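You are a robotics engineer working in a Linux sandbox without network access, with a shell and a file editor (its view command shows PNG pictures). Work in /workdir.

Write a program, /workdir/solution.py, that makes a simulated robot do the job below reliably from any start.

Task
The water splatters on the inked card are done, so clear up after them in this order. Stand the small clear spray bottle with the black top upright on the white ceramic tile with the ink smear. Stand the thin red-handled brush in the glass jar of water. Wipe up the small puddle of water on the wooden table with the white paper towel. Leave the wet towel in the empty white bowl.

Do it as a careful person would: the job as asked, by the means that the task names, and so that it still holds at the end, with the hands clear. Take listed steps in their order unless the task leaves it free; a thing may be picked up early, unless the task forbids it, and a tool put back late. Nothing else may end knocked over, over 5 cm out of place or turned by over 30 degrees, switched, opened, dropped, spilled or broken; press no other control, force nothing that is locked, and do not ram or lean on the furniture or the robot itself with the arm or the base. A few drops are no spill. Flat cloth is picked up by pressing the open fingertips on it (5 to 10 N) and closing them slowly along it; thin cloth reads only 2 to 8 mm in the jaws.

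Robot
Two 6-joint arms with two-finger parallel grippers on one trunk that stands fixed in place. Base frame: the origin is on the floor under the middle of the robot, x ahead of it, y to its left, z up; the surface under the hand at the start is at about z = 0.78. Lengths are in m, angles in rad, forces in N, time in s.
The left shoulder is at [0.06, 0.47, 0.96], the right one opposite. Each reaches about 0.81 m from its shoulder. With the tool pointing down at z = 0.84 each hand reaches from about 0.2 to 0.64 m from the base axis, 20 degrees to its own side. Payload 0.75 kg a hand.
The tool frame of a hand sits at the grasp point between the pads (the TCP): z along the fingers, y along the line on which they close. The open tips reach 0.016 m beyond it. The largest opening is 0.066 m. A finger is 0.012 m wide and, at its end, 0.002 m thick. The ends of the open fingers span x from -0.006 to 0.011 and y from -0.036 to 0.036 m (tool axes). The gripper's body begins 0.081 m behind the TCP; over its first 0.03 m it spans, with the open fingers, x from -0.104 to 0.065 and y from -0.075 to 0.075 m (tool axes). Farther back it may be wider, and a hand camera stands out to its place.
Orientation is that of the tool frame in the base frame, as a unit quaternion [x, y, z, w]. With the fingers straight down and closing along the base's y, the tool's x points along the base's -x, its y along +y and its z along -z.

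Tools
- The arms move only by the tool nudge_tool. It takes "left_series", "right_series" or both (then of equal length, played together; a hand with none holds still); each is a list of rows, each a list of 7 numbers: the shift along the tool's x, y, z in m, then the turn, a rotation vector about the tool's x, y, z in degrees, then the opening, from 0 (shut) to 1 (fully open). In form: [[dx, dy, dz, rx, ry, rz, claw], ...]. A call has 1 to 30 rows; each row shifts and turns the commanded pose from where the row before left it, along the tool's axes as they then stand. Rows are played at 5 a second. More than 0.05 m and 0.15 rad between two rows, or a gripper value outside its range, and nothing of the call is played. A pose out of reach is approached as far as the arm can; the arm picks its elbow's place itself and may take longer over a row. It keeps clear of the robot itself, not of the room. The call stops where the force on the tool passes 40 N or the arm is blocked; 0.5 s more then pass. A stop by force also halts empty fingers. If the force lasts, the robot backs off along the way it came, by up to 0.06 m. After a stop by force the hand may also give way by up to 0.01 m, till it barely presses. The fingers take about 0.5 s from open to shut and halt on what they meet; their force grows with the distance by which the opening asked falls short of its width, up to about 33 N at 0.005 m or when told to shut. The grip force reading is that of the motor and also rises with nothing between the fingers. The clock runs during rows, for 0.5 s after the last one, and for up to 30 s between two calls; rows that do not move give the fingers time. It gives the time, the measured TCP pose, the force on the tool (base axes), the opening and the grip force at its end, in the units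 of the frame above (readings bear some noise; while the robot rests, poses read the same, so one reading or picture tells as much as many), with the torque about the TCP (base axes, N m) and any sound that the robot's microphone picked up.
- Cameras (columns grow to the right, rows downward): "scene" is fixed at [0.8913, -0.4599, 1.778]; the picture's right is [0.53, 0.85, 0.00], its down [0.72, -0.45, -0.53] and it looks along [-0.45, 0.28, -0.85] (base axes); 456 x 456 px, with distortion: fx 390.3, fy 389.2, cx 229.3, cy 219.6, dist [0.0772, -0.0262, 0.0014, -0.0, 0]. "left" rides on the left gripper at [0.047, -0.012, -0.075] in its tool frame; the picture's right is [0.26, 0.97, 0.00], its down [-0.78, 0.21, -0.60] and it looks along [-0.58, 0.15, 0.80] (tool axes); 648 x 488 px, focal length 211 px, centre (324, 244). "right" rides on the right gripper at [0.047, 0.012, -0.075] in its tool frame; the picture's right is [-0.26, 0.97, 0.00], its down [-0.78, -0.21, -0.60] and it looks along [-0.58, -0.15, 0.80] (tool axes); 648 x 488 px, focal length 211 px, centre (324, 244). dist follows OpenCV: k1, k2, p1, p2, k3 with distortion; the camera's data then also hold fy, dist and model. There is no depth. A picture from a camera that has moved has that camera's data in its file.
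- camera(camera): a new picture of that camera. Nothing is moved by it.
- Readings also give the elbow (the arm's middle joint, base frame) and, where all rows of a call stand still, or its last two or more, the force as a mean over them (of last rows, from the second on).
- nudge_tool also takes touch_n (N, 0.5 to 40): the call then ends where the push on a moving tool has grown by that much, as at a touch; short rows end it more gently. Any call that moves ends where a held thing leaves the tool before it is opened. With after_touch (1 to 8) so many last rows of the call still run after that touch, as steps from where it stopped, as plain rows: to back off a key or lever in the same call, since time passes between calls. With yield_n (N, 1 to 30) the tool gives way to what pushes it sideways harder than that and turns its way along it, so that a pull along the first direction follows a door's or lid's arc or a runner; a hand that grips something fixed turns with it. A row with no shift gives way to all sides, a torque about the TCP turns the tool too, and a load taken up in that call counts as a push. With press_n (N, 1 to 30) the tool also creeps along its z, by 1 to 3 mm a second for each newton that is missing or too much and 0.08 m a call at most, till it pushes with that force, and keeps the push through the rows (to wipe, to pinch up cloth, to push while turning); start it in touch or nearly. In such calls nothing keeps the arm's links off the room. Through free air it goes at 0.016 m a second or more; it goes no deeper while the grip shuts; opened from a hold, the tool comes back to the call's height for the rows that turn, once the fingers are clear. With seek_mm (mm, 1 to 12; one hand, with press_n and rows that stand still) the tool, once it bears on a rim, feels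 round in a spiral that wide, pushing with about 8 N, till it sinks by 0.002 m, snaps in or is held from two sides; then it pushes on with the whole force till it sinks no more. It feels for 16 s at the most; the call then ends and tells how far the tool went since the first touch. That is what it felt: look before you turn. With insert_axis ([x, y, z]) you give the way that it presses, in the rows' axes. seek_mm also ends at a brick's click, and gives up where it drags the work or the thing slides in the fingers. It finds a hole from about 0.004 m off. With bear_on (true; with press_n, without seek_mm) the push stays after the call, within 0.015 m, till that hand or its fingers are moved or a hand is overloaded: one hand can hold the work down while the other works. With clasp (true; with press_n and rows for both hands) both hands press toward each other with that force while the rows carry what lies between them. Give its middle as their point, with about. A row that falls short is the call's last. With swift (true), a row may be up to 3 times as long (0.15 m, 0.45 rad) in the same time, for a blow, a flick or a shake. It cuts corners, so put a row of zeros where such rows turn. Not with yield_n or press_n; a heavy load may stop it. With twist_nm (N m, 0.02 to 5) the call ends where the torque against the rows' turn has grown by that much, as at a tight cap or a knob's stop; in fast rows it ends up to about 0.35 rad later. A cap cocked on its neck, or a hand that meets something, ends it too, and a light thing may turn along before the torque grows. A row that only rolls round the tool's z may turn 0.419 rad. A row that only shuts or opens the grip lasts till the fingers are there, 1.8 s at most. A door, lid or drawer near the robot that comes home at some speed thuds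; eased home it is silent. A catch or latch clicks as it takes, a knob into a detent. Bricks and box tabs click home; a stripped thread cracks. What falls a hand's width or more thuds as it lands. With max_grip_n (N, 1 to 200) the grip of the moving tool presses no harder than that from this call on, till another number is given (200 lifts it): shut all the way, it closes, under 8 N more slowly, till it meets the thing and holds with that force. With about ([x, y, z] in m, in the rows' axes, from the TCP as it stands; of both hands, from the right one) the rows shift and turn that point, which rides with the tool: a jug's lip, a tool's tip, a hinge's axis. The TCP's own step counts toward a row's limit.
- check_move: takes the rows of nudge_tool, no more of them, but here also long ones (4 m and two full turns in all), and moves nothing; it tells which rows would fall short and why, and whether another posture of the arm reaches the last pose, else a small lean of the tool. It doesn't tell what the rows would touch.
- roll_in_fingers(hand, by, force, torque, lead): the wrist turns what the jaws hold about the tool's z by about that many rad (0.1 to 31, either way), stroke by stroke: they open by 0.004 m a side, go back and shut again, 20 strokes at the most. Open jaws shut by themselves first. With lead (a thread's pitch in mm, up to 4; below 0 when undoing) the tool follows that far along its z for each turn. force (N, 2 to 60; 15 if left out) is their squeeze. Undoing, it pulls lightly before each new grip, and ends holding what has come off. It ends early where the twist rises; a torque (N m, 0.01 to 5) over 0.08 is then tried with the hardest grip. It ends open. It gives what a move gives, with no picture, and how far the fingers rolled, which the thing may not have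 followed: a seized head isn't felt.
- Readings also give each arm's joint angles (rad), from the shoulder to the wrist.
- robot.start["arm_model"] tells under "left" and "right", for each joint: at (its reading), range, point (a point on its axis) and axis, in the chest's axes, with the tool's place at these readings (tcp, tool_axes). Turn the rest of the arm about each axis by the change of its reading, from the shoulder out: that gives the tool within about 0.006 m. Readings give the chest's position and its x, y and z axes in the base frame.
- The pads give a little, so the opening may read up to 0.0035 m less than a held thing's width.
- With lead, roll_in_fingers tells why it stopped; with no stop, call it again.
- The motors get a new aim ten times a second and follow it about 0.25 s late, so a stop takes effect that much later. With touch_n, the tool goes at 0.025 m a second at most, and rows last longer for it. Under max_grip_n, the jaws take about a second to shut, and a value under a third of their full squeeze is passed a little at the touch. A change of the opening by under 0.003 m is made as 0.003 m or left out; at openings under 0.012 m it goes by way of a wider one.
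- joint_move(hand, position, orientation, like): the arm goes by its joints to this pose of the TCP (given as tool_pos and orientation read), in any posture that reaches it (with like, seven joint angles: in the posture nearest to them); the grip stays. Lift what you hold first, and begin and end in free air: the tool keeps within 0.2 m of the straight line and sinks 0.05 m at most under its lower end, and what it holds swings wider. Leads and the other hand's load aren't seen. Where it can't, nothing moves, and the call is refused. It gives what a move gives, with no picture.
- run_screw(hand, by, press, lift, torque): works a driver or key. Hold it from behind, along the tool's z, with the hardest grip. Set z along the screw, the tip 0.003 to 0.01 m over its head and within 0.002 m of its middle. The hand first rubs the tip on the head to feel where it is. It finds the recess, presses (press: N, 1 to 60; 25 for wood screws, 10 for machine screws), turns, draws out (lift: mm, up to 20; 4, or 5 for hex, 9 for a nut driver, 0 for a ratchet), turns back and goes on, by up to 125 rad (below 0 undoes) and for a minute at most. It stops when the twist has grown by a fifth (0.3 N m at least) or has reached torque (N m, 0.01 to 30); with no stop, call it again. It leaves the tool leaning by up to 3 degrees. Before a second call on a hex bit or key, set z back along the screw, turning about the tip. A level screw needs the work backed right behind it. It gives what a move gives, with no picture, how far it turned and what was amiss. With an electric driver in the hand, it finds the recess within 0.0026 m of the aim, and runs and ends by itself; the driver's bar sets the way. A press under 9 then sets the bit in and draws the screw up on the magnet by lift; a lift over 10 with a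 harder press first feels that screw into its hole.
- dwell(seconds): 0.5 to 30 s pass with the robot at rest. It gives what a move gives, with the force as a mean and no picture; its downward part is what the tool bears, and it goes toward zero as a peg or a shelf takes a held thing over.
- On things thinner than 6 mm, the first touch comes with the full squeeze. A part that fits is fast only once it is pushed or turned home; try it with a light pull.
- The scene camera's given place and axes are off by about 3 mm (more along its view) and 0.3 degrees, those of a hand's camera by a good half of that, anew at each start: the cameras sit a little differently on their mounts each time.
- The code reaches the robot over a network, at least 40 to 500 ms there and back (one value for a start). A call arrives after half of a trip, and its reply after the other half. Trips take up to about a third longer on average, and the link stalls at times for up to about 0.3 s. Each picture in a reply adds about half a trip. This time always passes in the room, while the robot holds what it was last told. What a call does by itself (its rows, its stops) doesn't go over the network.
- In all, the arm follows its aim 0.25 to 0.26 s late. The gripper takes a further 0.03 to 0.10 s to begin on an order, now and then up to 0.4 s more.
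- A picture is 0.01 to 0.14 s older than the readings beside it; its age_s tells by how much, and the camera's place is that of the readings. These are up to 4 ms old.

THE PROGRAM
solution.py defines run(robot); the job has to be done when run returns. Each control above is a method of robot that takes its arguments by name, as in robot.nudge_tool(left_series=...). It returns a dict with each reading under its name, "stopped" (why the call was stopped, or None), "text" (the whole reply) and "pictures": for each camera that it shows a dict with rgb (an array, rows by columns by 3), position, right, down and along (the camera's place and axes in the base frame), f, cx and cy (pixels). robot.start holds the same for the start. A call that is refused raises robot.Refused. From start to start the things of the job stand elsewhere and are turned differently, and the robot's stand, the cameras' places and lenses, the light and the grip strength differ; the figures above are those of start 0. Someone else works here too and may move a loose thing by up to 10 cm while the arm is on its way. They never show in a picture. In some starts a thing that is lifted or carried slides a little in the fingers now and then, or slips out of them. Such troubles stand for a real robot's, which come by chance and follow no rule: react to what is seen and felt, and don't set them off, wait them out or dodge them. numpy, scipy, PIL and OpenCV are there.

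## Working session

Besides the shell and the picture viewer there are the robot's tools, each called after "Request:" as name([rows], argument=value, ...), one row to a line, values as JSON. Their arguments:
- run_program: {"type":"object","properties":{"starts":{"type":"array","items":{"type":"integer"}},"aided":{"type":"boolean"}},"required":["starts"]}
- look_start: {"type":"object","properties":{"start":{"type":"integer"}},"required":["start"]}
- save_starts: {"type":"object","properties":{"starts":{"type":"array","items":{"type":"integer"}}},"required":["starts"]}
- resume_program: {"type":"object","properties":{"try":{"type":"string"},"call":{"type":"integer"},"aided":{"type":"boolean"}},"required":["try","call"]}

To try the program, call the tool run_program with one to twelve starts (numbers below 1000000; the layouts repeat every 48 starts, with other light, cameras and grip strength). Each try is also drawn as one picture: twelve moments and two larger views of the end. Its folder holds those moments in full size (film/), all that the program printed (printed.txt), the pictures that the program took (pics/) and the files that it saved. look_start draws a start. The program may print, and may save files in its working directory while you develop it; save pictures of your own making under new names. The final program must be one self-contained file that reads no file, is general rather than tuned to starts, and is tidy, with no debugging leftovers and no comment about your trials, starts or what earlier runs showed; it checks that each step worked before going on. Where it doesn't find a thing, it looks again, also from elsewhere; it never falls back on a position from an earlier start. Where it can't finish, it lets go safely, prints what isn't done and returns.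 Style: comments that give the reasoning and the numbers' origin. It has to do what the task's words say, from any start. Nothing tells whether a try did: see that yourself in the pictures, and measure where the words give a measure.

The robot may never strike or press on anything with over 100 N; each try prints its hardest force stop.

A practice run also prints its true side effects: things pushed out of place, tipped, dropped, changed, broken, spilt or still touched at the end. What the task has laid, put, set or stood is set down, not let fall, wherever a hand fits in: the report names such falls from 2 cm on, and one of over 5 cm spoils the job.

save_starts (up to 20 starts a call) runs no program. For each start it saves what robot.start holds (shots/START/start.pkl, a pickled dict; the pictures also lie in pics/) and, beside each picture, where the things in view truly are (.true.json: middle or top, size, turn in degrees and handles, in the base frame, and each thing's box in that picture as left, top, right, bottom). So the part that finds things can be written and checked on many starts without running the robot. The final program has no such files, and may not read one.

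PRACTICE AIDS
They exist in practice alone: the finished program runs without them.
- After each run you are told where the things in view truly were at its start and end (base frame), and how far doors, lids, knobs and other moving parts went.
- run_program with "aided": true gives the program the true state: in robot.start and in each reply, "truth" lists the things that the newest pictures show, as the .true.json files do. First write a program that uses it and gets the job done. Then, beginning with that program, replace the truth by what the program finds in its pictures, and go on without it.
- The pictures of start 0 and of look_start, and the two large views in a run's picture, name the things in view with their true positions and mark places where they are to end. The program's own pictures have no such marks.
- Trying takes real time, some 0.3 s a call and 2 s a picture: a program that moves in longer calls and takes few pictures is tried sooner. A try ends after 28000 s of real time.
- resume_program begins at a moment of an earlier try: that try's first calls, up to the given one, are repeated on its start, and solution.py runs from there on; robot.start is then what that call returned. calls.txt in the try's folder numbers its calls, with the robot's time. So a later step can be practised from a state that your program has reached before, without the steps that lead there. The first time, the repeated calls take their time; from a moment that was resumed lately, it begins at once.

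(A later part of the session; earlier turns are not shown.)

```bash
cd /workdir/dev; cat p3_arm.py
```

```text
class Arm:
    JOINTS = [0, 1, 3, 4, 5, 6]
    FAULT_SIZES = np.r_[np.array([1.5, 1.5, 1.5, 4, 3, 3]) * DEG, [1.5 * DEG] * 3, [0.012, 0.012, 0.004], [0.002] * 3]

    def __init__(self, robot, side):
        self.robot, self.side = robot, side
        start = robot.start
        model = start["arm_model"][side]
        chest = np.array(start["chest position"])
        self.zero, self.limits, hinges, pins = (np.array(model[k])[self.JOINTS] for k in ("at", "range", "axis", "point"))
        self.hinges, self.pins = unit(hinges), pins + chest
        self.shoulder = self.pins[1]
        self.zero_pose = np.array(model["tcp"]) + chest, Rotation.from_matrix(np.transpose(model["tool_axes"])).as_matrix()
        self.faults = np.zeros(15)
        self.fixes = []
        self.claw = 1.0
        self.drag = np.array([0, 0.3, 0, 0, 0, 0])
        self.read(start)
        view = View(start["pictures"][side])
        tcp, axes = self.read_pose
        self.wood, self.mount = view.wood, (axes.T @ (view.place - tcp), axes.T @ view.axes)

    def read(self, reply):
        self.joints = np.array(reply[self.side + "_joint angles"])[self.JOINTS]
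        self.opening = reply[self.side + "_opening"]
        self.elbow = np.array(reply[self.side + "_elbow"])
        self.read_pose = np.array(reply[self.side + "_tool_pos"]), Rotation.from_quat(reply[self.side + "_orientation"]).as_matrix()

    def nominal(self, joints):
        axes, shift, hinges, pins = np.eye(3), np.zeros(3), [], []
        for hinge, pin, rotation in zip(self.hinges, self.pins, turn(self.hinges * (joints - self.zero)[:, None])):
            hinges.append(axes @ hinge)
            pins.append(axes @ pin + shift)
            axes, shift = axes @ rotation, shift + axes @ (pin - rotation @ pin)
        tcp = axes @ self.zero_pose[0] + shift
        return tcp, axes @ self.zero_pose[1], np.hstack([np.cross(hinges, tcp - np.array(pins)), hinges]).T

    def actual(self, joints, faults=None):
        faults = self.faults if faults is None else faults
        lever = self.nominal(joints)[2][2]
        give = np.array([0, faults[6], faults[7], faults[8], faults[8], 0])
        tcp, axes, jacobian = self.nominal(joints + faults[:6] - give * lever)
        return tcp + faults[9:12], axes, jacobian

    def pose(self):
        return self.actual(self.joints)[:2]

    def lens(self, joints, faults):
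        tcp, axes, _ = self.actual(joints, faults)
        return tcp + axes @ (self.mount[0] + faults[12:]), axes @ self.mount[1]

    def look(self, reply=None):
        view = View((reply or self.robot.camera(camera=self.side))["pictures"][self.side], self.wood)
        view.place, view.axes = self.mount
        view = view.without([(FINGER + [0, self.opening / 2, 0]) * [1, side, 1] for side in (1, -1)])
        view.joints = self.joints
        view.place, view.axes = self.lens(self.joints, self.faults)
        return view

    def calibrate(self, views, scene):
        earlier = self.fixes
        for shift, spin in [(0.004, 1.0)] if earlier else [(0.02, 6.0), (0.008, 2.0), (0.004, 1.0)]:
            self.fixes = list(earlier)
            for view in views:
                change, spread, match = align(view, scene, view.place, np.diag([shift] * 3 + [spin * DEG] * 3) ** 2)
                if match > 0.45:
                    seen = view.moved(change, view.place)
                    noise = 4 * spread + np.diag([0.0015] * 3 + [0.4 * DEG] * 3) ** 2
                    self.fixes.append((view.joints, seen.place, seen.axes, np.linalg.inv(noise)))
            self.refit()
            for view in views:
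                view.place, view.axes = self.lens(view.joints, self.faults)

    def refit(self):
        for tolerance in (1e4, 100, 20, 10, 10):
            information = np.diag(self.FAULT_SIZES ** -2)
            pull = -information @ self.faults
            for joints, place, axes, weight in self.fixes:
                poses = [self.lens(joints, self.faults + nudge) for nudge in np.eye(16, 15) * 1e-4]
                misses = np.array([np.r_[place - p, turn_of(axes @ a.T)] for p, a in poses])
                miss, slope = misses[15], (misses[15] - misses[:15]) / 1e-4
                weight = weight / (1 + miss @ weight @ miss / tolerance)
                information, pull = information + slope @ weight @ slope.T, pull + slope @ weight @ miss
            self.faults = self.faults + np.linalg.solve(information, pull)

    def solve(self, tcp, axes, joints):
        for _ in range(25):
            now, now_axes, jacobian = self.actual(joints)
            miss = np.r_[tcp - now, turn_of(axes @ now_axes.T)]
            if np.abs(miss).max() < 3e-4:
                return joints
            step = jacobian.T @ np.linalg.solve(jacobian @ jacobian.T + 1e-4 * np.eye(6), miss)
            joints = np.clip(joints + step * min(1, 0.5 / np.abs(step).max()), *self.limits.T)
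        return None

    def bearing(self, point):
        return heading_of(point - self.shoulder)

    def span(self, tcp, axes):
        return np.linalg.norm(tcp - 0.2 * axes[:, 2] - self.shoulder)

    def posture(self, tcp, axes):
        joints = np.array([self.bearing(tcp - 0.2 * axes[:, 2]) * self.hinges[0, 2], 0.3, 1.5, 0, 1.0, 0])
        across = self.actual(joints)[1].T @ axes
        joints[5] = np.arctan2(across[1, 0] - across[0, 1], across[0, 0] + across[1, 1]) * np.sign(self.hinges[5] @ self.zero_pose[1][:, 2])
        return self.solve(tcp, axes, np.clip(joints, *self.limits.T))

    def strain(self, tcp, axes):
        joints = self.posture(tcp, axes) if self.span(tcp, axes) < 0.63 else None
        if joints is None:
            return np.inf
        room = np.minimum(joints - self.limits[:, 0], self.limits[:, 1] - joints).min()
        column = apart(tcp - 0.2 * axes[:, 2], self.shoulder)
        excess = [(1.0 - joints[2]) / 0.2, (joints[2] - 2.3) / 0.15, (0.4 - joints[4]) / 0.15, (abs(joints[3]) - 1.2) / 0.4,
                  (0.3 - room) / 0.1, (0.2 - column) / 0.04]
        return (np.maximum(excess, 0) ** 2).sum()

    def command(self, joints):
        lever = abs(self.nominal(joints)[2][2, 1])
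        friction = np.array([0.25, 0.5 + 1.3 * lever, 0.5, 0.3, 0.35, 0.2])
        sag = np.array([0, 2.4 * lever - 0.5, 0, 0, 0, 0])
        return self.nominal(joints + (self.drag * friction - sag) * DEG)[:2]

    def play(self, rows, **options):
        for first in range(0, len(rows), 30):
            reply = self.robot.nudge_tool(**{self.side + "_series": np.array(rows[first:first + 30]).tolist()}, **options)
            self.read(reply)
            if reply["stopped"]:
                raise Trouble(reply["stopped"])

    def move(self, tcp, axes=None, step=0.025, claw=None):
        here, here_axes = self.pose()
        axes = here_axes if axes is None else axes
        begin, end = self.joints, self.posture(tcp, axes)
        if end is None:
            raise Trouble("a pose is out of reach")
        self.claw = self.claw if claw is None else claw
        count = int(max(np.linalg.norm(tcp - here) / step, np.abs(end - begin).max() / 0.12,
                        np.linalg.norm(turn_of(here_axes.T @ axes)) / 0.11)) + 1
        rows, before, (last, last_axes) = [], begin, self.command(begin)
        for part in np.arange(1, count + 1) / count:
            between = begin + part * (end - begin)
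            joints = self.solve(here + part * (tcp - here), self.actual(between)[1], between)
            joints = between if joints is None else joints
            self.drag = np.clip(self.drag + (joints - before) / (0.2 * DEG), -1, 1)
            point, point_axes = self.command(joints)
            shift, spin = point - last, turn_of(last_axes.T @ point_axes)
            parts = int(max(np.linalg.norm(shift) / 0.045, np.linalg.norm(spin) / 0.14)) + 1
            rows += [np.r_[(last_axes @ turn(spin * i / parts)).T @ shift / parts, spin / parts / DEG, self.claw] for i in range(parts)]
            before, last, last_axes = joints, point, point_axes
        self.play(rows)

    def settle(self, tcp, axes, step=0.01, within=0.003):
        for _ in range(3):
            self.move(tcp, axes, step)
            if np.linalg.norm(tcp - self.pose()[0]) < within:
                break

    def jaws(self, claw, rows, press=None, **options):
        if press:
            options.update(press_n=press, insert_axis=(-self.pose()[1][2]).tolist())
        values = np.linspace(claw if claw == self.claw else np.clip(self.opening / FULL_OPENING, 0, 1), claw, rows + 1)[1:]
        self.claw = claw
        self.play([np.r_[np.zeros(6), value] for value in [*values, claw]], **options)
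```

```bash
cd /workdir/dev; sed -n 1,260p p4_job.py
```

```text
Post = namedtuple("Post", "centre radius top")
TRAVEL_HEIGHT = 1.02
WORK_AREA = (GRID[..., 0] > 0.18) & (GRID[..., 0] < 0.85) & (GRID[..., 0] + np.abs(GRID[..., 1]) < 1.15)


def box(xs, ys, zs):
    return list(itertools.product(xs, ys, zs))


def hand_points(opening):
    half = np.array(box((-0.015, 0.018), [opening / 2 + 0.015], [-0.01])
                    + box((-0.025, 0, 0.028), [opening / 2 + 0.03], (-0.035, -0.055))
                    + box((-0.03, 0, 0.03), (0.015, 0.045, 0.077), (-0.072, -0.095))
                    + box([0.067], [0.022], (-0.068, -0.088))
                    + box((-0.11, -0.085, -0.06), [0.026], (-0.095, -0.135))
                    + box((-0.04, 0.04), [0.035], (-0.15, -0.19, -0.23)))
    return np.vstack([half, half * [1, -1, 1]])


def outline(post):
    ring = toward(np.arange(12) * np.pi / 6) * post.radius
    return np.vstack([at(post.centre, z) + ring for z in (TABLE, post.top)])


def cheapest(options, what):
    """options: (cost known so far, arm, poses, anything)."""
    best, least = None, 60.0
    for cost, arm, poses, extra in sorted(options, key=lambda option: option[0]):
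        for pose in poses:
            if cost < least:
                cost += arm.strain(*pose) / len(poses)
        if cost < least:
            best, least = (arm, poses, extra), cost
    if best is None:
        raise Trouble("no safe way to " + what)
    return best


class Job:
    def __init__(self, robot):
        self.robot = robot
        self.arms = [Arm(robot, "left"), Arm(robot, "right")]
        self.first_scene = View(robot.start["pictures"]["scene"])
        self.posts = {}
        self.clutter = []
        self.last_seen = {}
        self.load = None
        self.wipes = 0

    def scene(self):
        view = View(self.robot.camera(camera="scene")["pictures"]["scene"], self.first_scene.wood)
        link = np.array(box(*[(-0.03, 0.03)] * 3))
        for arm in self.arms:
            tcp, axes = arm.pose()
            view = view.without([np.vstack([tcp + hand_points(arm.opening) @ axes.T, tcp + 0.02 * axes[:, 2]])]
                                + [np.vstack([arm.elbow + link, end + link]) for end in (arm.shoulder, tcp - 0.2 * axes[:, 2])])
        return view

    def other(self, arm):
        return self.arms[arm is self.arms[0]]

    def clearance(self, points, ignore=None):
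        gaps = [np.maximum(points[:, 0] - 0.18, points[:, 2] - 0.835)]
        bases = [Post(arm.shoulder, 0.08, 1.0) for arm in self.arms]
        for post in [post for name, post in self.posts.items() if name != ignore] + self.clutter + bases:
            gaps.append(np.maximum(apart(points, post.centre) - post.radius, points[:, 2] - post.top))
        return np.min(gaps)

    def crowding(self, poses, opening, ignore=None):
        points = np.vstack([tcp + hand_points(opening) @ axes.T for tcp, axes in poses])
        gap = min(self.clearance(points, ignore), points[:, 2].min() - TABLE + 0.012)
        return (max(0.028 - gap, 0) / 0.005) ** 2

    def travel(self, arm, tcp, axes, claw=None, alone=True):
        if alone:
            self.park(self.other(arm))
        here, here_axes = arm.pose()
        if here[2] < TRAVEL_HEIGHT - 0.03:
            arm.move(self.above(arm, here, here_axes))
        if tcp[2] < TRAVEL_HEIGHT - 0.03:
            arm.move(self.above(arm, tcp, axes), axes, 0.035, claw)
        arm.move(tcp, axes, 0.03, claw)

    def above(self, arm, tcp, axes):
        point = at(tcp, TRAVEL_HEIGHT)
        while arm.span(point, axes) > 0.57:
            point = point - 0.01 * toward(arm.bearing(point - 0.2 * axes[:, 2]))
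        return point

    def park(self, arm):
        side = np.sign(arm.shoulder[1])
        rest = np.array([0.17, 0.27 * side, TRAVEL_HEIGHT + 0.02])
        if np.linalg.norm(arm.pose()[0] - rest) > 0.04:
            self.travel(arm, rest, attitude(-0.7 * side, 0), 1.0, alone=False)

    def vantage(self, arms, point, distances, keep_from=()):
        options = []
        for arm, distance, swing in itertools.product(arms, distances, np.arange(-100, 101, 25) * DEG):
            heading = arm.bearing(point) + swing
            tcp = at(point, TRAVEL_HEIGHT) - distance * toward(heading)
            axes = attitude(heading, np.arctan2(distance, TRAVEL_HEIGHT - TABLE - 0.02) + 2 * DEG)
            cost = swing ** 2 + 10 * abs(distance - distances[0]) + self.crowding([(tcp, axes)], FULL_OPENING)
            for body in keep_from:
                cost += (max(0.25 - min(apart(body, tcp), apart(body, tcp - 0.2 * axes[:, 2])), 0) / 0.015) ** 2
            options.append((cost, arm, [(tcp, axes)], None))
        arm, [pose], _ = cheapest(options, "look there")
        return arm, pose

    def overlook(self, point, arm=None):
        arm = arm or min(self.arms, key=lambda arm: apart(arm.shoulder, point))
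        arm, pose = self.vantage([arm], point, [0.06, 0.02, -0.03, 0.11, 0.17, 0.24, 0.32])
        self.travel(arm, *pose, claw=1.0)
        view, scene = arm.look(), self.scene()
        arm.calibrate([view], scene)
        return [view, scene]

    def post_watcher(self, worker, point):
        tcp, axes = worker.pose()
        arm, pose = self.vantage([self.other(worker)], point, [0.25, 0.3, 0.35, 0.4, 0.45], [tcp, tcp - 0.2 * axes[:, 2]])
        self.travel(arm, *pose, claw=1.0, alone=False)
        return arm

    def survey(self):
        views = [self.first_scene]
        firsts = {arm: arm.look(self.robot.start) for arm in self.arms}
        for arm in self.arms:
            side = np.sign(arm.shoulder[1])
            own = [firsts[arm]]
            for x, y, z, heading, lean in [(0.36, 0.42, 1.02, -70, 0), (0.5, 0.25, 1.0, -110, 20), (0.47, 0.1, 1.0, -20, 25), (0.33, 0.05, 1.0, 20, 20)]:
                self.travel(arm, np.array([x, y * side, z]), attitude(heading * side * DEG, lean * DEG))
                own.append(arm.look())
            arm.calibrate(own, self.first_scene)
            views += own
        self.note("bottle", find_standing_bottle(views, WORK_AREA, BOTTLE + [NOT_A_PLUG]))
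        self.note("brush", find_lying_brush(views, WORK_AREA))
        for name, score_of in (("jar", jar_score), ("bowl", bowl_score), ("tile", tile_score)):
            self.note(name, find_place(views, score_of, WORK_AREA))
        purple = chart(views, "purple", 0.03) > 0.3
        self.clutter = [Post(point, 0.02, TABLE + 0.055) for point in GRID[::8, ::8][purple[::8, ::8]]]
        views = self.past_tall_things(views)
        self.note("puddle", find_place(views, puddle_score, WORK_AREA))
        self.note("towel", self.find_towel(views, WORK_AREA))
        self.not_wood = grow(shrink(blur(chart(views, "pale") > 0.4, 1) > 0.5, 7), 11)

    def past_tall_things(self, views):
        bodies = [outline(post._replace(radius=post.radius + 0.006, top=post.top + 0.004)) for post in self.posts.values()]
        return [view.without(bodies) for view in views]

    def note(self, name, found):
        if found.score < {"bottle": 0.5, "brush": 0.5, "jar": 0.5, "bowl": 0.55, "tile": 0.5, "puddle": 0.35, "towel": 0.002}[name]:
            return False
        if name in ("bottle", "brush"):
            centre = at(found.foot + found.axis * {"bottle": 0.065, "brush": 0.086}[name], TABLE)
        else:
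            centre = found.centre
        self.last_seen[name] = centre
        if name == "bottle":
            self.posts[name] = Post(centre, BOTTLE_RADIUS, TABLE + 0.14) if found.axis[2] > 0.5 else Post(centre, 0.065, TABLE + 0.04)
        elif name == "brush" and found.axis[2] > 0.5:
            self.posts[name] = Post(found.foot + 0.135 * found.axis, 0.03, TABLE + 0.165)
        elif name == "jar":
            self.posts[name] = Post(centre, JAR_RADIUS, TABLE + JAR_HEIGHT)
        elif name == "bowl":
            self.posts[name] = Post(centre, BOWL_RADIUS, TABLE + BOWL_HEIGHT)
        return True

    def seek(self, name, find):
        near = self.last_seen.get(name, np.array([0.42, 0, TABLE]))
        elsewhere = sorted((np.array([x, y, TABLE]) for x in (0.32, 0.55) for y in (-0.36, -0.18, 0, 0.18, 0.36)), key=lambda p: apart(p, near))
        for point in [near] + elsewhere[:7]:
            views = self.overlook(point)
            found = find(views, WORK_AREA & (apart(GRID, point) < 0.2))
            if self.note(name, found):
                return found, views
        raise Trouble("cannot find the " + name)

    # Standing things

    def stance(self, arm, held, base, heading, tilt):
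        lean = np.arctan2(-held.axis[0], -held.axis[2]) - tilt
        axes = attitude(heading, lean)
        foot = base - 0.04 * np.tan(tilt) * toward(heading)
        return foot - axes @ held.foot, axes

    def stance_options(self, arm, held, base, tilts, rise, opening, ignore):
        for swing, tilt in itertools.product(np.arange(-120, 121, 12) * DEG, tilts):
            heading = arm.bearing(base) + swing
            tcp, axes = self.stance(arm, held, base, heading, tilt)
            poses = [(tcp, axes), (tcp + rise * axes @ held.axis, axes), (tcp - 0.06 * axes[:, 2], axes)]
            cost = 0.5 * swing ** 2 + ((tilt - tilts[0]) / (10 * DEG)) ** 2 + self.crowding(poses, opening, ignore)
            yield cost, arm, poses, (heading, tilt)

    def close_in(self, arm, name, model, rod, held, axes, standoffs, shifts, hinge):
        retreat = arm.pose()
        offset = heading_of(axes[:, 1]) - heading_of(rod.axis)
        for index, standoff in enumerate(standoffs):
            if index:
                arm.settle(rod.foot - axes @ held.foot + standoff, axes, 0.008)
            found = refind_rod([arm.look()], model, rod, shifts, hinge, rod.foot + 0.1 * rod.axis)
            if found.score < 0.6 or (index and apart(found.foot + 0.1 * found.axis, rod.foot + 0.1 * rod.axis) > 0.012):
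                arm.move(*retreat, step=0.012)
                raise Trouble("the %s is no longer where it was" % name)
            rod = found
            if hinge.any():
                axes = turn(UP * (offset + heading_of(rod.axis) - heading_of(axes[:, 1]))) @ axes
        return rod, axes

    def pick_standing_bottle(self, bottle):
        options = []
        base = at(self.last_seen["tile"], TABLE + TILE_HEIGHT)
        for arm, lean in itertools.product(self.arms, np.arange(30, 76, 7.5) * DEG):
            upright = attitude(0, lean).T @ UP
            held = Rod(-0.072 * upright + [0.002, 0, 0.002], upright, 1)
            try:
                _, poses, _ = cheapest(self.stance_options(arm, held, self.on_tile(arm), [0], 0.03, FULL_OPENING, "bottle"), "reach the tile")
            except Trouble:
                continue
            later = arm.strain(*poses[0]) + self.crowding(poses, FULL_OPENING, "bottle")
            for swing in np.arange(-120, 121, 12) * DEG:
                axes = attitude(arm.bearing(bottle.foot) + swing, lean)
                poses = [(bottle.foot - axes @ held.foot - back * axes[:, 2], axes) for back in (0, 0.05, 0.1)]
                cost = later + 0.5 * swing ** 2 + ((lean - 45 * DEG) / (15 * DEG)) ** 2 + self.crowding(poses, FULL_OPENING, "bottle")
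                options.append((cost, arm, poses[::2], held))
        arm, [_, (start, axes)], held = cheapest(options, "grasp the bottle")
        self.travel(arm, start, axes, claw=1.0)
        bottle, _ = self.close_in(arm, "bottle", BOTTLE, bottle, held, axes, [-back * axes[:, 2] for back in (0.1, 0.04, 0)],
                                  np.diag([0.02, 0.02, 0.008]), np.zeros(3))
        if np.linalg.norm(bottle.foot - axes @ held.foot - arm.pose()[0]) > 0.003:
            arm.settle(bottle.foot - axes @ held.foot, axes, 0.004)
        arm.jaws(0.0, 4, max_grip_n=25)
        self.lift(arm, "bottle", held, 0.035, (0.024, 0.036))

    def lift(self, arm, name, held, height, widths):
        tcp, axes = arm.pose()
        if not widths[0] < arm.opening < widths[1]:
            raise Trouble("the jaws missed the " + name)
        self.load = arm, held
        arm.move(tcp + UP * height, axes, 0.008)

    def on_tile(self, arm):
        centre = at(self.last_seen["tile"], TABLE + TILE_HEIGHT)
        return centre - toward(arm.bearing(centre)) * np.clip(apart(centre, arm.shoulder) - 0.73, 0, 0.022)

    def pick_lying(self, name, model, rod, grips, leans, opening, height):
        options = []
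        for arm, grip, lean, tilt in itertools.product(self.arms, grips, leans, np.array([0, 8, -8, 16, -16, 24, -24]) * DEG):
            axes = turn(rod.axis * tilt) @ attitude(heading_of(rod.axis), -lean)
            tcp = at(rod.foot + grip * rod.axis, TABLE + height) - axes @ [-0.006, 0, 0.016] - 0.006 * rod.axis * -1
            poses = [(tcp - back * axes[:, 2], axes) for back in (0, 0.04, 0.08)] + [(tcp - 0.08 * axes[:, 2] + UP * 0.05, axes)]
            cost = (((grip - grips[0]) / 0.015) ** 2 + ((lean - leans[0]) / (10 * DEG)) ** 2 + (tilt / (10 * DEG)) ** 2
                    + self.crowding(poses, opening, name))
            options.append((cost, arm, poses[::2], None))
        arm, [(tcp, axes), (start, _)], _ = cheapest(options, "grasp the " + name)
        held = Rod(axes.T @ (rod.foot - tcp), axes.T @ rod.axis, 1)
        self.travel(arm, start, axes, claw=opening / FULL_OPENING)
        rod, axes = self.close_in(arm, name, model, rod, held, axes, [start - tcp, UP * 0.025, UP * 0.004],
                                  np.diag([0.02, 0.02, 0.003]), UP * 6 * DEG)
        return arm, held, rod.foot - axes @ held.foot, axes
```

```bash
cd /workdir/dev; sed -n 260,480p p4_job.py; cat dbg.py; cat b.sh lg.sh show.py rp.py tf.py common.py
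```

```text
        return arm, held, rod.foot - axes @ held.foot, axes

    def feel(self, name, model, widths):
        arm, held = self.load
        tcp, axes = arm.pose()
        found = refind_rod([arm.look()], model, Rod(tcp + axes @ held.foot, axes @ held.axis, 1),
                           np.array([held.axis * 0.02, [0, 0.004, 0], np.cross(held.axis, [0, 0.005, 0])]) @ axes.T, axes[:, 1] * 15 * DEG, tcp)
        if not widths[0] < arm.opening < widths[1]:
            self.load = None
            raise Trouble("the %s has slipped out" % name)
        if found.score > 5:
            self.load = arm, Rod(axes.T @ (found.foot - tcp), axes.T @ found.axis, found.score)
        return self.load[1]

    def bottle_step(self):
        if not self.load:
            bottle, views = self.seek("bottle", find_bottle)
            self.note("tile", find_place(views, tile_score, WORK_AREA))
            if bottle.axis[2] > 0.5 and apart(bottle.foot, self.last_seen["tile"]) < 0.036:
                return True
            if bottle.axis[2] > 0.5:
                self.pick_standing_bottle(bottle)
            else:
                arm, held, tcp, axes = self.pick_lying("bottle", BOTTLE, bottle, [0.068], np.array([32, 25, 38]) * DEG, FULL_OPENING, 0.002)
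                arm.move(tcp, axes)
                arm.jaws(0.0, 4, max_grip_n=25)
                self.lift(arm, "bottle", held, 0.12, (0.024, 0.036))
        arm, held = self.load
        held = self.feel("bottle", BOTTLE, (0.024, 0.036))
        _, [_, (over, axes), _], (heading, _) = cheapest(self.stance_options(arm, held, self.on_tile(arm), [0], 0.03, FULL_OPENING, "bottle"), "reach the tile")
        self.carry(arm, held, over, axes)
        watcher = self.post_watcher(arm, self.last_seen["tile"])
        for rise in (0.008, -0.001):
            self.note("tile", find_place([watcher.look(), self.scene()], tile_score, WORK_AREA))
            held = self.feel("bottle", BOTTLE, (0.024, 0.036))
            tcp, axes = self.stance(arm, held, self.on_tile(arm), heading, 0)
            if apart(tcp, arm.pose()[0]) > 0.015:
                arm.move(at(arm.pose()[0], over[2]))
                raise Trouble("the tile has moved")
            arm.move(tcp + UP * rise, axes, 0.004)
        self.last_seen["bottle"] = self.on_tile(arm)
        self.let_go(arm, 1.0)
        return False

    def carry(self, arm, held, tcp, axes):
        here, here_axes = arm.pose()
        swing = turn_of(axes @ here_axes.T)
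        body = held.foot + np.outer([0, 0.04, 0.08], held.axis)
        options = []
        for aside, rise in [(0, 0), (0.05, 0), (-0.05, 0), (0.1, 0), (-0.1, 0), (0, 0.05), (0, 0.1)]:
            detour = aside * unit(np.cross(UP, tcp - here)) + rise * UP
            way = [(here + detour, here_axes), (tcp + detour * [0, 0, 1], axes), (tcp, axes)]
            poses = [(here + detour * part, here_axes) for part in (0.5, 1)]
            poses += [(way[0][0] + part * (way[1][0] - way[0][0]), turn(swing * part) @ here_axes) for part in np.linspace(0.1, 1, 10)]
            gap = self.clearance(np.vstack([p + body @ a.T for p, a in poses]), "bottle") - BOTTLE_RADIUS
            cost = 20 * abs(aside) + 50 * rise + self.crowding(poses, 0.033, "bottle") + (max(0.025 - gap, 0) / 0.005) ** 2
            options.append((cost, arm, way, None))
        for point, point_axes in cheapest(options, "carry the bottle")[1]:
            if np.linalg.norm(point - arm.pose()[0]) > 0.01:
                arm.move(point, point_axes, 0.018)

    def let_go(self, arm, claw):
        tcp, axes = arm.pose()
        self.load = None
        arm.jaws(claw, 5)
        arm.move(tcp - 0.08 * axes[:, 2], axes, 0.01)

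    def find_brush(self, views, allowed):
        self.note("jar", find_place(views, jar_score, apart(GRID, self.last_seen["jar"]) < 0.12))
        return max(find_lying_brush(views, allowed), find_brush_in_jar(views, self.last_seen["jar"]), key=lambda rod: rod.score)

    def brush_step(self):
        if not self.load:
            brush, views = self.seek("brush", self.find_brush)
            if brush.axis[2] > 0.5:
                return True
            arm, held, tcp, axes = self.pick_lying("brush", BRUSH, brush, [0.112, 0.124, 0.136], np.array([25, 18, 10, 32]) * DEG, 0.03, 0)
            arm.move(tcp + UP * 0.002, axes, claw=0.25)
            arm.jaws(0.25, 4, press=3)
            arm.jaws(0.0, 3, press=3, max_grip_n=200)
            self.lift(arm, "brush", held, 0.06, (0.001, 0.012))
        arm, held = self.load
        held = self.feel("brush", BRUSH, (0.001, 0.012))
        base = at(self.last_seen["jar"], TABLE + 0.01)
        _, [_, (over, axes), _], (heading, tilt) = cheapest(self.stance_options(arm, held, base, np.array([15, 8, 22, 0]) * DEG, 0.115, 0.025, "jar"), "reach the jar")
        self.travel(arm, over, axes)
        watcher = self.post_watcher(arm, base)
        for rise in (0.095, 0.0):
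            self.note("jar", find_place([watcher.look(), self.scene()], jar_score, apart(GRID, base) < 0.15))
            held = self.feel("brush", BRUSH, (0.001, 0.012))
            tcp, axes = self.stance(arm, held, at(self.last_seen["jar"], base[2]), heading, tilt)
            arm.move(tcp + rise * axes @ held.axis, axes, 0.008)
        self.note("jar", find_place([arm.look(), watcher.look(), self.scene()], jar_score, apart(GRID, base) < 0.15))
        self.let_go(arm, 0.4)
        self.last_seen["brush"] = self.last_seen["jar"]
        return False

    # The towel

    def find_towel(self, views, allowed):
        allowed = allowed & (apart(GRID, self.last_seen["tile"]) > 0.07)
        return find_towel(self.past_tall_things(views), "grey" if self.wipes else "white", allowed & ~self.not_wood if self.wipes else allowed)

    def pinch_towel(self, destination):
        towel, _ = self.seek("towel", self.find_towel)
        depth = ndimage.distance_transform_edt(towel.mask) * CELL
        inner = GRID[depth > min(0.02, 0.6 * depth.max())]
        spread, directions = np.linalg.eigh(np.cov(GRID[towel.mask][:, :2].T))
        options = []
        for arm, toward_arm in itertools.product(self.arms, (0, 0.03, 0.06, 0.09)):
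            point = inner[np.argmin(apart(inner, towel.centre - toward_arm * toward(arm.bearing(towel.centre))))]
            relay = 25 * (apart(destination, arm.shoulder) > 0.62)
            for swing, lean in itertools.product(np.arange(-90, 91, 15) * DEG, np.array([0, 12, 22, 32, 42]) * DEG):
                axes = attitude(arm.bearing(point) + swing, lean)
                tcp = point - axes @ [0.006, 0, 0.016] + UP * 0.005 * np.sin(lean)
                askew = 1 - (axes[:2, 1] @ directions[:, 1]) ** 2
                cost = (relay + (apart(point, towel.centre) / 0.03) ** 2 + (lean / (22 * DEG)) ** 2 + 0.3 * swing ** 2
                        + 3 * askew * (1 - spread[0] / spread[1]) + self.crowding([(tcp, axes), (tcp + 0.06 * UP, axes)], FULL_OPENING))
                options.append((cost, arm, [(tcp, axes)], point))
        arm, [(tcp, axes)], point = cheapest(options, "pinch the towel")
        self.travel(arm, tcp + 0.07 * UP, axes, claw=1.0)
        arm.settle(tcp + 0.012 * UP, axes, 0.008)
        paper = chart([arm.look()], "grey", 0.004)[shrink(towel.mask, 7) & (apart(GRID, point) < 0.08)]
        print("   paper", np.nanmean(paper), np.isfinite(paper).mean())
        arm.jaws(1.0, 8, press=6)
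        arm.jaws(0.0, 10, press=6, max_grip_n=200)
        self.lift(arm, "towel", None, 0.06, (0.0005, 0.04))
        arm.move(tcp + 0.17 * UP, axes, 0.015)
        arm.look(), self.scene()
        return arm

    def lay_towel(self, arm, point, axes):
        arm.move(at(point, TABLE + 0.13), axes)
        arm.move(at(point, TABLE + 0.027), axes, 0.01)
        self.load = None
        self.last_seen["towel"] = point
        arm.jaws(0.5, 3)
        arm.move(at(point, TABLE + 0.12), axes, 0.012)

    def remaining_water(self):
        centre = self.last_seen["puddle"]
        allowed = (apart(GRID, centre) < 0.14) & ~self.not_wood
        water = np.zeros_like(allowed)
        for arm in self.arms:
            view = self.past_tall_things(self.overlook(centre, arm))[0]
            wet, judged = find_water(view, allowed)
            water, allowed = water | wet, allowed & ~judged
            print("   water", water.sum() * CELL ** 2 * 1e4, allowed[apart(GRID, centre) < 0.05].mean())
            if allowed[apart(GRID, centre) < 0.05].mean() < 0.15:
                break
        return water

    def wipe_step(self):
        water = self.remaining_water()
        if self.wipes and water.sum() * CELL ** 2 < 1e-4:
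            return True
        water = GRID[water]
        centre = (water.min(0) + water.max(0)) / 2
        arm = self.pinch_towel(centre)
        options = []
        for heading, lean, swing in itertools.product(np.arange(12) * 30 * DEG, np.array([0, 12, 24, 34]) * DEG, np.array([0, 45, -45]) * DEG):
            along, across = toward(heading), toward(heading + np.pi / 2)
            a, b = (water - centre) @ along, (water - centre) @ across
            lanes = np.linspace(b.min(), b.max(), int(np.ptp(b) / 0.022) + 2)
            way = [centre + min(a.min() - 0.065, -0.1) * along + lanes[0] * across]
            for index, lane in enumerate(lanes):
                way += [centre + end * along + lane * across for end in (a.min() - 0.02, a.max() + 0.02)[::1 - 2 * (index % 2)]]
            axes = attitude(arm.bearing(centre) + swing, lean)
            poses = [(point - axes @ [0.006, 0, 0.016] + UP * 0.006, axes) for point in way]
            patch = apart(GRID, way[0]) < 0.07
            cost = (lean / (20 * DEG)) ** 2 + swing ** 2 + self.crowding(poses, 0.005) + 30 * (self.not_wood | (GRID[..., 0] < 0.23))[patch].mean()
            cost += (max(0.09 - self.clearance(way[0][None]), 0) / 0.015) ** 2
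            options.append((cost, arm, [poses[0], poses[2], poses[-1]], (way, poses)))
        _, _, (way, poses) = cheapest(options, "wipe")
        tcp, axes = poses[0]
        arm.move(tcp + UP * 0.16, axes)
        arm.move(tcp, axes, 0.012)
        arm.jaws(0.0, 3, press=3)
        rows = []
        path = way + way[-2::-1]
        for begin, end in zip(path, path[1:]):
            count = int(apart(begin, end) / 0.008) + 1
            rows += [np.r_[axes.T @ (end - begin) / count, 0, 0, 0, 0]] * count
        self.wipes += 1
        arm.play(rows, press_n=3, insert_axis=(-axes[2]).tolist())
        self.scene()
        self.lay_towel(arm, way[0], axes)
        return False

    def bowl_step(self):
        bowl = self.last_seen["bowl"]
        arm = self.pinch_towel(bowl)
        axes = attitude(arm.bearing(bowl), 0)
        arm.move(at(bowl, TABLE + 0.19), axes)
        self.note("bowl", find_place([arm.look(), self.scene()], bowl_score, WORK_AREA))
        bowl = self.last_seen["bowl"]
        arm.move(at(bowl, TABLE + 0.18), axes)
        arm.move(at(bowl, TABLE + 0.036), axes, 0.012)
        self.note("bowl", find_place([arm.look(), self.scene()], bowl_score, WORK_AREA))
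        self.load = None
        arm.jaws(0.5, 3)
        arm.move(at(bowl, TABLE + 0.15), axes, 0.012)
        self.overlook(bowl)
        return True


def run(robot):
    job = Job(robot)
    job.survey()
    for step in (job.bottle_step, job.brush_step, job.wipe_step, job.bowl_step):
        for _ in range(5):
            try:
                if step():
                    break
            except Trouble as trouble:
                print("TROUBLE", trouble)


# ---------------- debugging hooks (not part of the final file)
import pickle, time, traceback
np.set_printoptions(precision=3, suppress=True, linewidth=250)
REC = []; TRUE = {}; HOOK = []
class Proxy:
    def __init__(s, robot): s.r = robot; s.start = robot.start; s.Refused = robot.Refused; s.keep('start', {}, robot.start)
    def keep(s, name, kw, rep):
        for t in rep.get('truth') or []: TRUE[t['name']] = t
        rep = dict(rep); rep['pictures'] = {c: {k: v for k, v in p.items() if k != 'rgb'} for c, p in (rep.get('pictures') or {}).items()}
        REC.append((name, kw, rep))
    def __getattr__(s, name):
        def call(**kw):
            rep = getattr(s.r, name)(**kw); s.keep(name, kw, rep); return rep
        return call
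def wrap(owner, name, after):
    f = getattr(owner, name) if owner else globals()[name]
    def g(*a, **k):
        try: r = f(*a, **k)
        except Trouble as e:
            if name in ('move', 'jaws'): after(None, *a, **k)
            raise
        after(r, *a, **k)
        for h in HOOK: h(name, r, a, k)
        return r
    setattr(owner, name, g) if owner else globals().__setitem__(name, g)
def state(s):
    r = [x[2] for x in REC if 'clock' in x[2] and s.side + '_force' in x[2]][-1]
    return '#%d %.0fs %s' % (len(REC) - 1, r['clock'], s.side[0]), 'q%s F%s o%.4f' % (s.joints.round(1), np.round(r[s.side + '_force']).astype(int), s.opening)
def _move(r, s, tcp, axes=None, *a, **k):
    p, A = s.pose(); h, t = state(s)
    print(h, 'move', tcp, 'err', np.round((p - tcp) * 1e3).astype(int), '' if axes is None else '%.1f' % (np.linalg.norm(turn_of(axes.T @ A)) / DEG), 'lean %.0f' % (np.arccos(-A[2, 2]) / DEG), t)
wrap(Arm, 'move', _move)
wrap(Arm, 'jaws', lambda r, s, *a, **k: print(state(s)[0], 'jaws', a, k, s.pose()[0], state(s)[1]))
if 0: wrap(None, 'align', lambda r, *a: print('   align %.2f' % r[2], (r[0][:3] * 1e3).round(0), (r[0][3:] / DEG).round(1)))
wrap(Arm, 'calibrate', lambda r, s, *a: print('   faults', s.side[0], (s.faults[:9] / DEG).round(1), (s.faults[9:] * 1e3).round(0)))
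NAMES = dict(bottle='mister bottle', brush='round brush', jar='water jar', bowl='water dish', tile='palette tile', towel='paper towel')
def tr(name):
    t = TRUE.get(NAMES.get(name)); return '' if not t else 'TRUE %s yaw %s tilt %s z %s' % (t['centre'], t.get('yaw'), t.get('tilt'), t.get('foot_top_z', t.get('top_z')))
wrap(Job, 'note', lambda r, s, name, f: print('   #%d note' % (len(REC) - 1), name, r, '%.3f' % f.score, s.last_seen.get(name), getattr(f, 'axis', ''), tr(name)))
def _refind(r, views, model, rod, *a):
    n = 'bottle' if model is BOTTLE else 'brush'; c = 0.0515 if n == 'bottle' else 0.086
    print('   #%d refind' % (len(REC) - 1), n, '%.2f' % r.score, 'c', r.foot + c * r.axis, 'foot', r.foot, 'd', ((r.foot - rod.foot) * 1e3).round(0), 'ang %.1f' % (np.arccos(min(1, r.axis @ rod.axis)) / DEG), 'tilt %.0f' % (np.arccos(min(1, r.axis[2])) / DEG), tr(n))
wrap(None, 'refind_rod', _refind)
def _feel(r, s, name, *a):
    t = TRUE.get(NAMES[name]); arm = s.load[0]; p, A = arm.pose()
    if t: print('   INHAND', name, ((A.T @ (t['centre'] - p + arm.faults[9:12])) * 1e3).round(0), 'belief', ((r.foot + r.axis * (0.0515 if name == 'bottle' else 0.086)) * 1e3).round(0))
wrap(Job, 'feel', _feel)
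_run = run
def run(robot):
    t0 = time.process_time()
    try: _run(Proxy(robot))
    except EOFError: raise
    except Exception: print(traceback.format_exc())
    finally:
        print('cpu %.0f calls %d' % (time.process_time() - t0, len(REC)))
        if type(robot).__name__ != 'Replay': pickle.dump(REC, open('rec.pkl', 'wb')); print(' ' * 3000)
cd /workdir/dev; cat p1_base.py p2_find.py p3_arm.py p4_job.py > clean.py; cat clean.py dbg.py > full.py
if [ "$1" = clean ]; then cp clean.py ../solution.py; else cp full.py ../solution.py; fi
python -c "import full"
# usage: lg.sh run start [from to] [pattern-to-drop]
cat ../runs/$(printf %03d $1)_start$2/printed.txt | awk -v a=${3:-0} -v b=${4:-9999} '{ if (match($0,/#[0-9]+/)) n=substr($0,RSTART+1,RLENGTH-1)+0; if (n>=a && n<=b) print }' | grep -Ev "${5:- move |faults}" | sed 's/  */ /g; s/\[ /[/g; s/ \]/]/g' | cut -c1-${6:-190}
import sys,glob,cv2; from common import sheet
n,*s=sys.argv[1].split(':'); d=sorted(glob.glob('/workdir/runs/%03d_start%s'%(int(n),s[0] if s else '*')))[0]
import pickle; R=pickle.load(open(d+'/rec.pkl','rb')); F=dict(zip([i for i,r in enumerate(R) if r[0]=='camera'],sorted(glob.glob(d+'/pics/*.png'))[3:]))
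idx=[]
for a in sys.argv[2:]:
    if '-' in a: lo,hi=map(int,a.split('-')); idx+=[i for i in F if lo<=i<=hi]
    else: idx.append(int(a))
idx=idx or list(F)
sc=1 if len(idx)<=3 else 0.7 if len(idx)<=12 else 0.47 if len(idx)<=30 else 0.35
ims=[]
for i in idx:
    im=cv2.resize(cv2.imread(F[i])[...,::-1],None,fx=sc,fy=sc,interpolation=cv2.INTER_AREA); cv2.putText(im,str(i)+F[i].split('_')[-1][0],(5,20),0,.7,(255,255,0),2); ims.append(im)
sheet(ims,{1:3,.7:4,.47:6,.35:8}[sc],'/workdir/dev/a.png')
# offline replay of a recorded run
import pickle,glob,cv2,sys,numpy as np,io,contextlib
from common import sheet
import full; from full import *
def rundir(n,s=None): return sorted(glob.glob('/workdir/runs/%03d_start%s'%(n,'*' if s is None else s)))[0]
def rec(d): return pickle.load(open(d+'/rec.pkl','rb'))
def files(d,R): return dict(zip([i for i,r in enumerate(R) if r[0]=='camera'],sorted(glob.glob(d+'/pics/*.png'))[3:]))
def reply(d,R,i):
    rep=dict(R[i][2]); rep['pictures']={c:dict(p,rgb=cv2.imread(files(d,R)[i] if i else d+'/pics/000_%s.png'%c)[...,::-1].copy()) for c,p in rep['pictures'].items()}; return rep
class Replay:
    replay=True
    class Refused(Exception): pass
    def __init__(s,d,upto=1e9): s.d=d; s.R=rec(d); s.i=0; s.start=reply(d,s.R,0); s.upto=upto
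    def __getattr__(s,name):
        def call(**kw):
            s.i+=1
            if s.i>=len(s.R) or s.i>s.upto or s.R[s.i][0]!=name or kw.get('camera')!=s.R[s.i][1].get('camera'): raise EOFError('diverged at %d'%s.i)
            return reply(s.d,s.R,s.i)
        return call
def replay(d,hook=None,upto=1e9,quiet=True):
    full.REC.clear(); full.HOOK[:]=[hook] if hook else []
    try:
        with contextlib.redirect_stdout(io.StringIO()) if quiet else contextlib.nullcontext(): full.run(Replay(d,upto))
    except EOFError as e: print(e)
from common import *
import time,sys
exec(open('p1_base.py').read()+open('p2_find.py').read())
np.set_printoptions(precision=3,suppress=True,linewidth=250)
cal=pickle.load(open('cal.pkl','rb'))
def views_of(s):
    st=load(s); V={}
    for cam in ('scene','right','left'):
        v=View(st['pictures'][cam])
        if cam!='scene':
            p=np.array(st[cam+'_tool_pos']); R=Rotation.from_quat(st[cam+'_orientation']).as_matrix()
            v=v.without([p+((FINGER+[0,0.033,0])*[1,sg,1])@R.T for sg in (1,-1)])
            v.place,v.axes=cal[s][cam]
        V[cam]=v
    return V
def crop(v,c,half=0.09,size=220,rod=None,model=None):
    p=v.project(np.array([c]))[0]; h=half*v.focal[0]/max(np.dot(c-v.place,v.axes[:,2]),0.02); k=size/2/h
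    M=np.array([[k,0,size/2-k*p[0]],[0,k,size/2-k*p[1]]]); im=cv2.warpAffine(v.rgb,M,(size,size),flags=cv2.INTER_CUBIC)
    if rod is not None:
        for b in model:
            if b.weight<0: continue
            for hh,r in zip(b.heights,b.radii):
                cc=rod.foot+rod.axis*hh; sd=unit(np.cross(rod.axis,cc-v.place))
                for q in v.project(np.array([cc+sd*r,cc-sd*r])): cv2.circle(im,tuple(int(x) for x in M@[q[0],q[1],1]),1,(0,255,0),-1)
    return im
import pickle, json, numpy as np, cv2, glob, os
def load(s):
    return pickle.load(open(f'/workdir/shots/{s}/start.pkl','rb'))
def truth(s):
    out={}
    for c in ['left','right','scene']:
        for t in json.load(open(f'/workdir/shots/{s}/pics/000_{c}.true.json'))['things']:
            out[t['name']]=t
    return out
def starts():
    return sorted(int(x) for x in os.listdir('/workdir/shots'))
def sheet(ims,cols,path):
    h=max(i.shape[0] for i in ims); w=max(i.shape[1] for i in ims)
    rows=(len(ims)+cols-1)//cols
    S=np.zeros((rows*h,cols*w,3),np.uint8)
    for k,i in enumerate(ims):
        if i.ndim==2: i=np.dstack([i]*3)
        S[k//cols*h:k//cols*h+i.shape[0],k%cols*w:k%cols*w+i.shape[1]]=i
    cv2.imwrite(path,S[...,::-1])
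def run_log(n,start=None):
    d=glob.glob('/workdir/runs/%03d_start%s'%(n,'*' if start is None else start))[0]
    return pickle.load(open(d+'/log.pkl','rb'))
def view_of(e,View):
    v=View(e['pic'])
    if 'place' in e: v.place,v.axes=e['place'],e['axes']
    return v
def grid(c,half,res,z=0.78):
    a=np.arange(-half,half,res); X,Y=np.meshgrid(c[0]+a,c[1]+a,indexing='ij'); return np.dstack([X,Y,np.full_like(X,z)])
```

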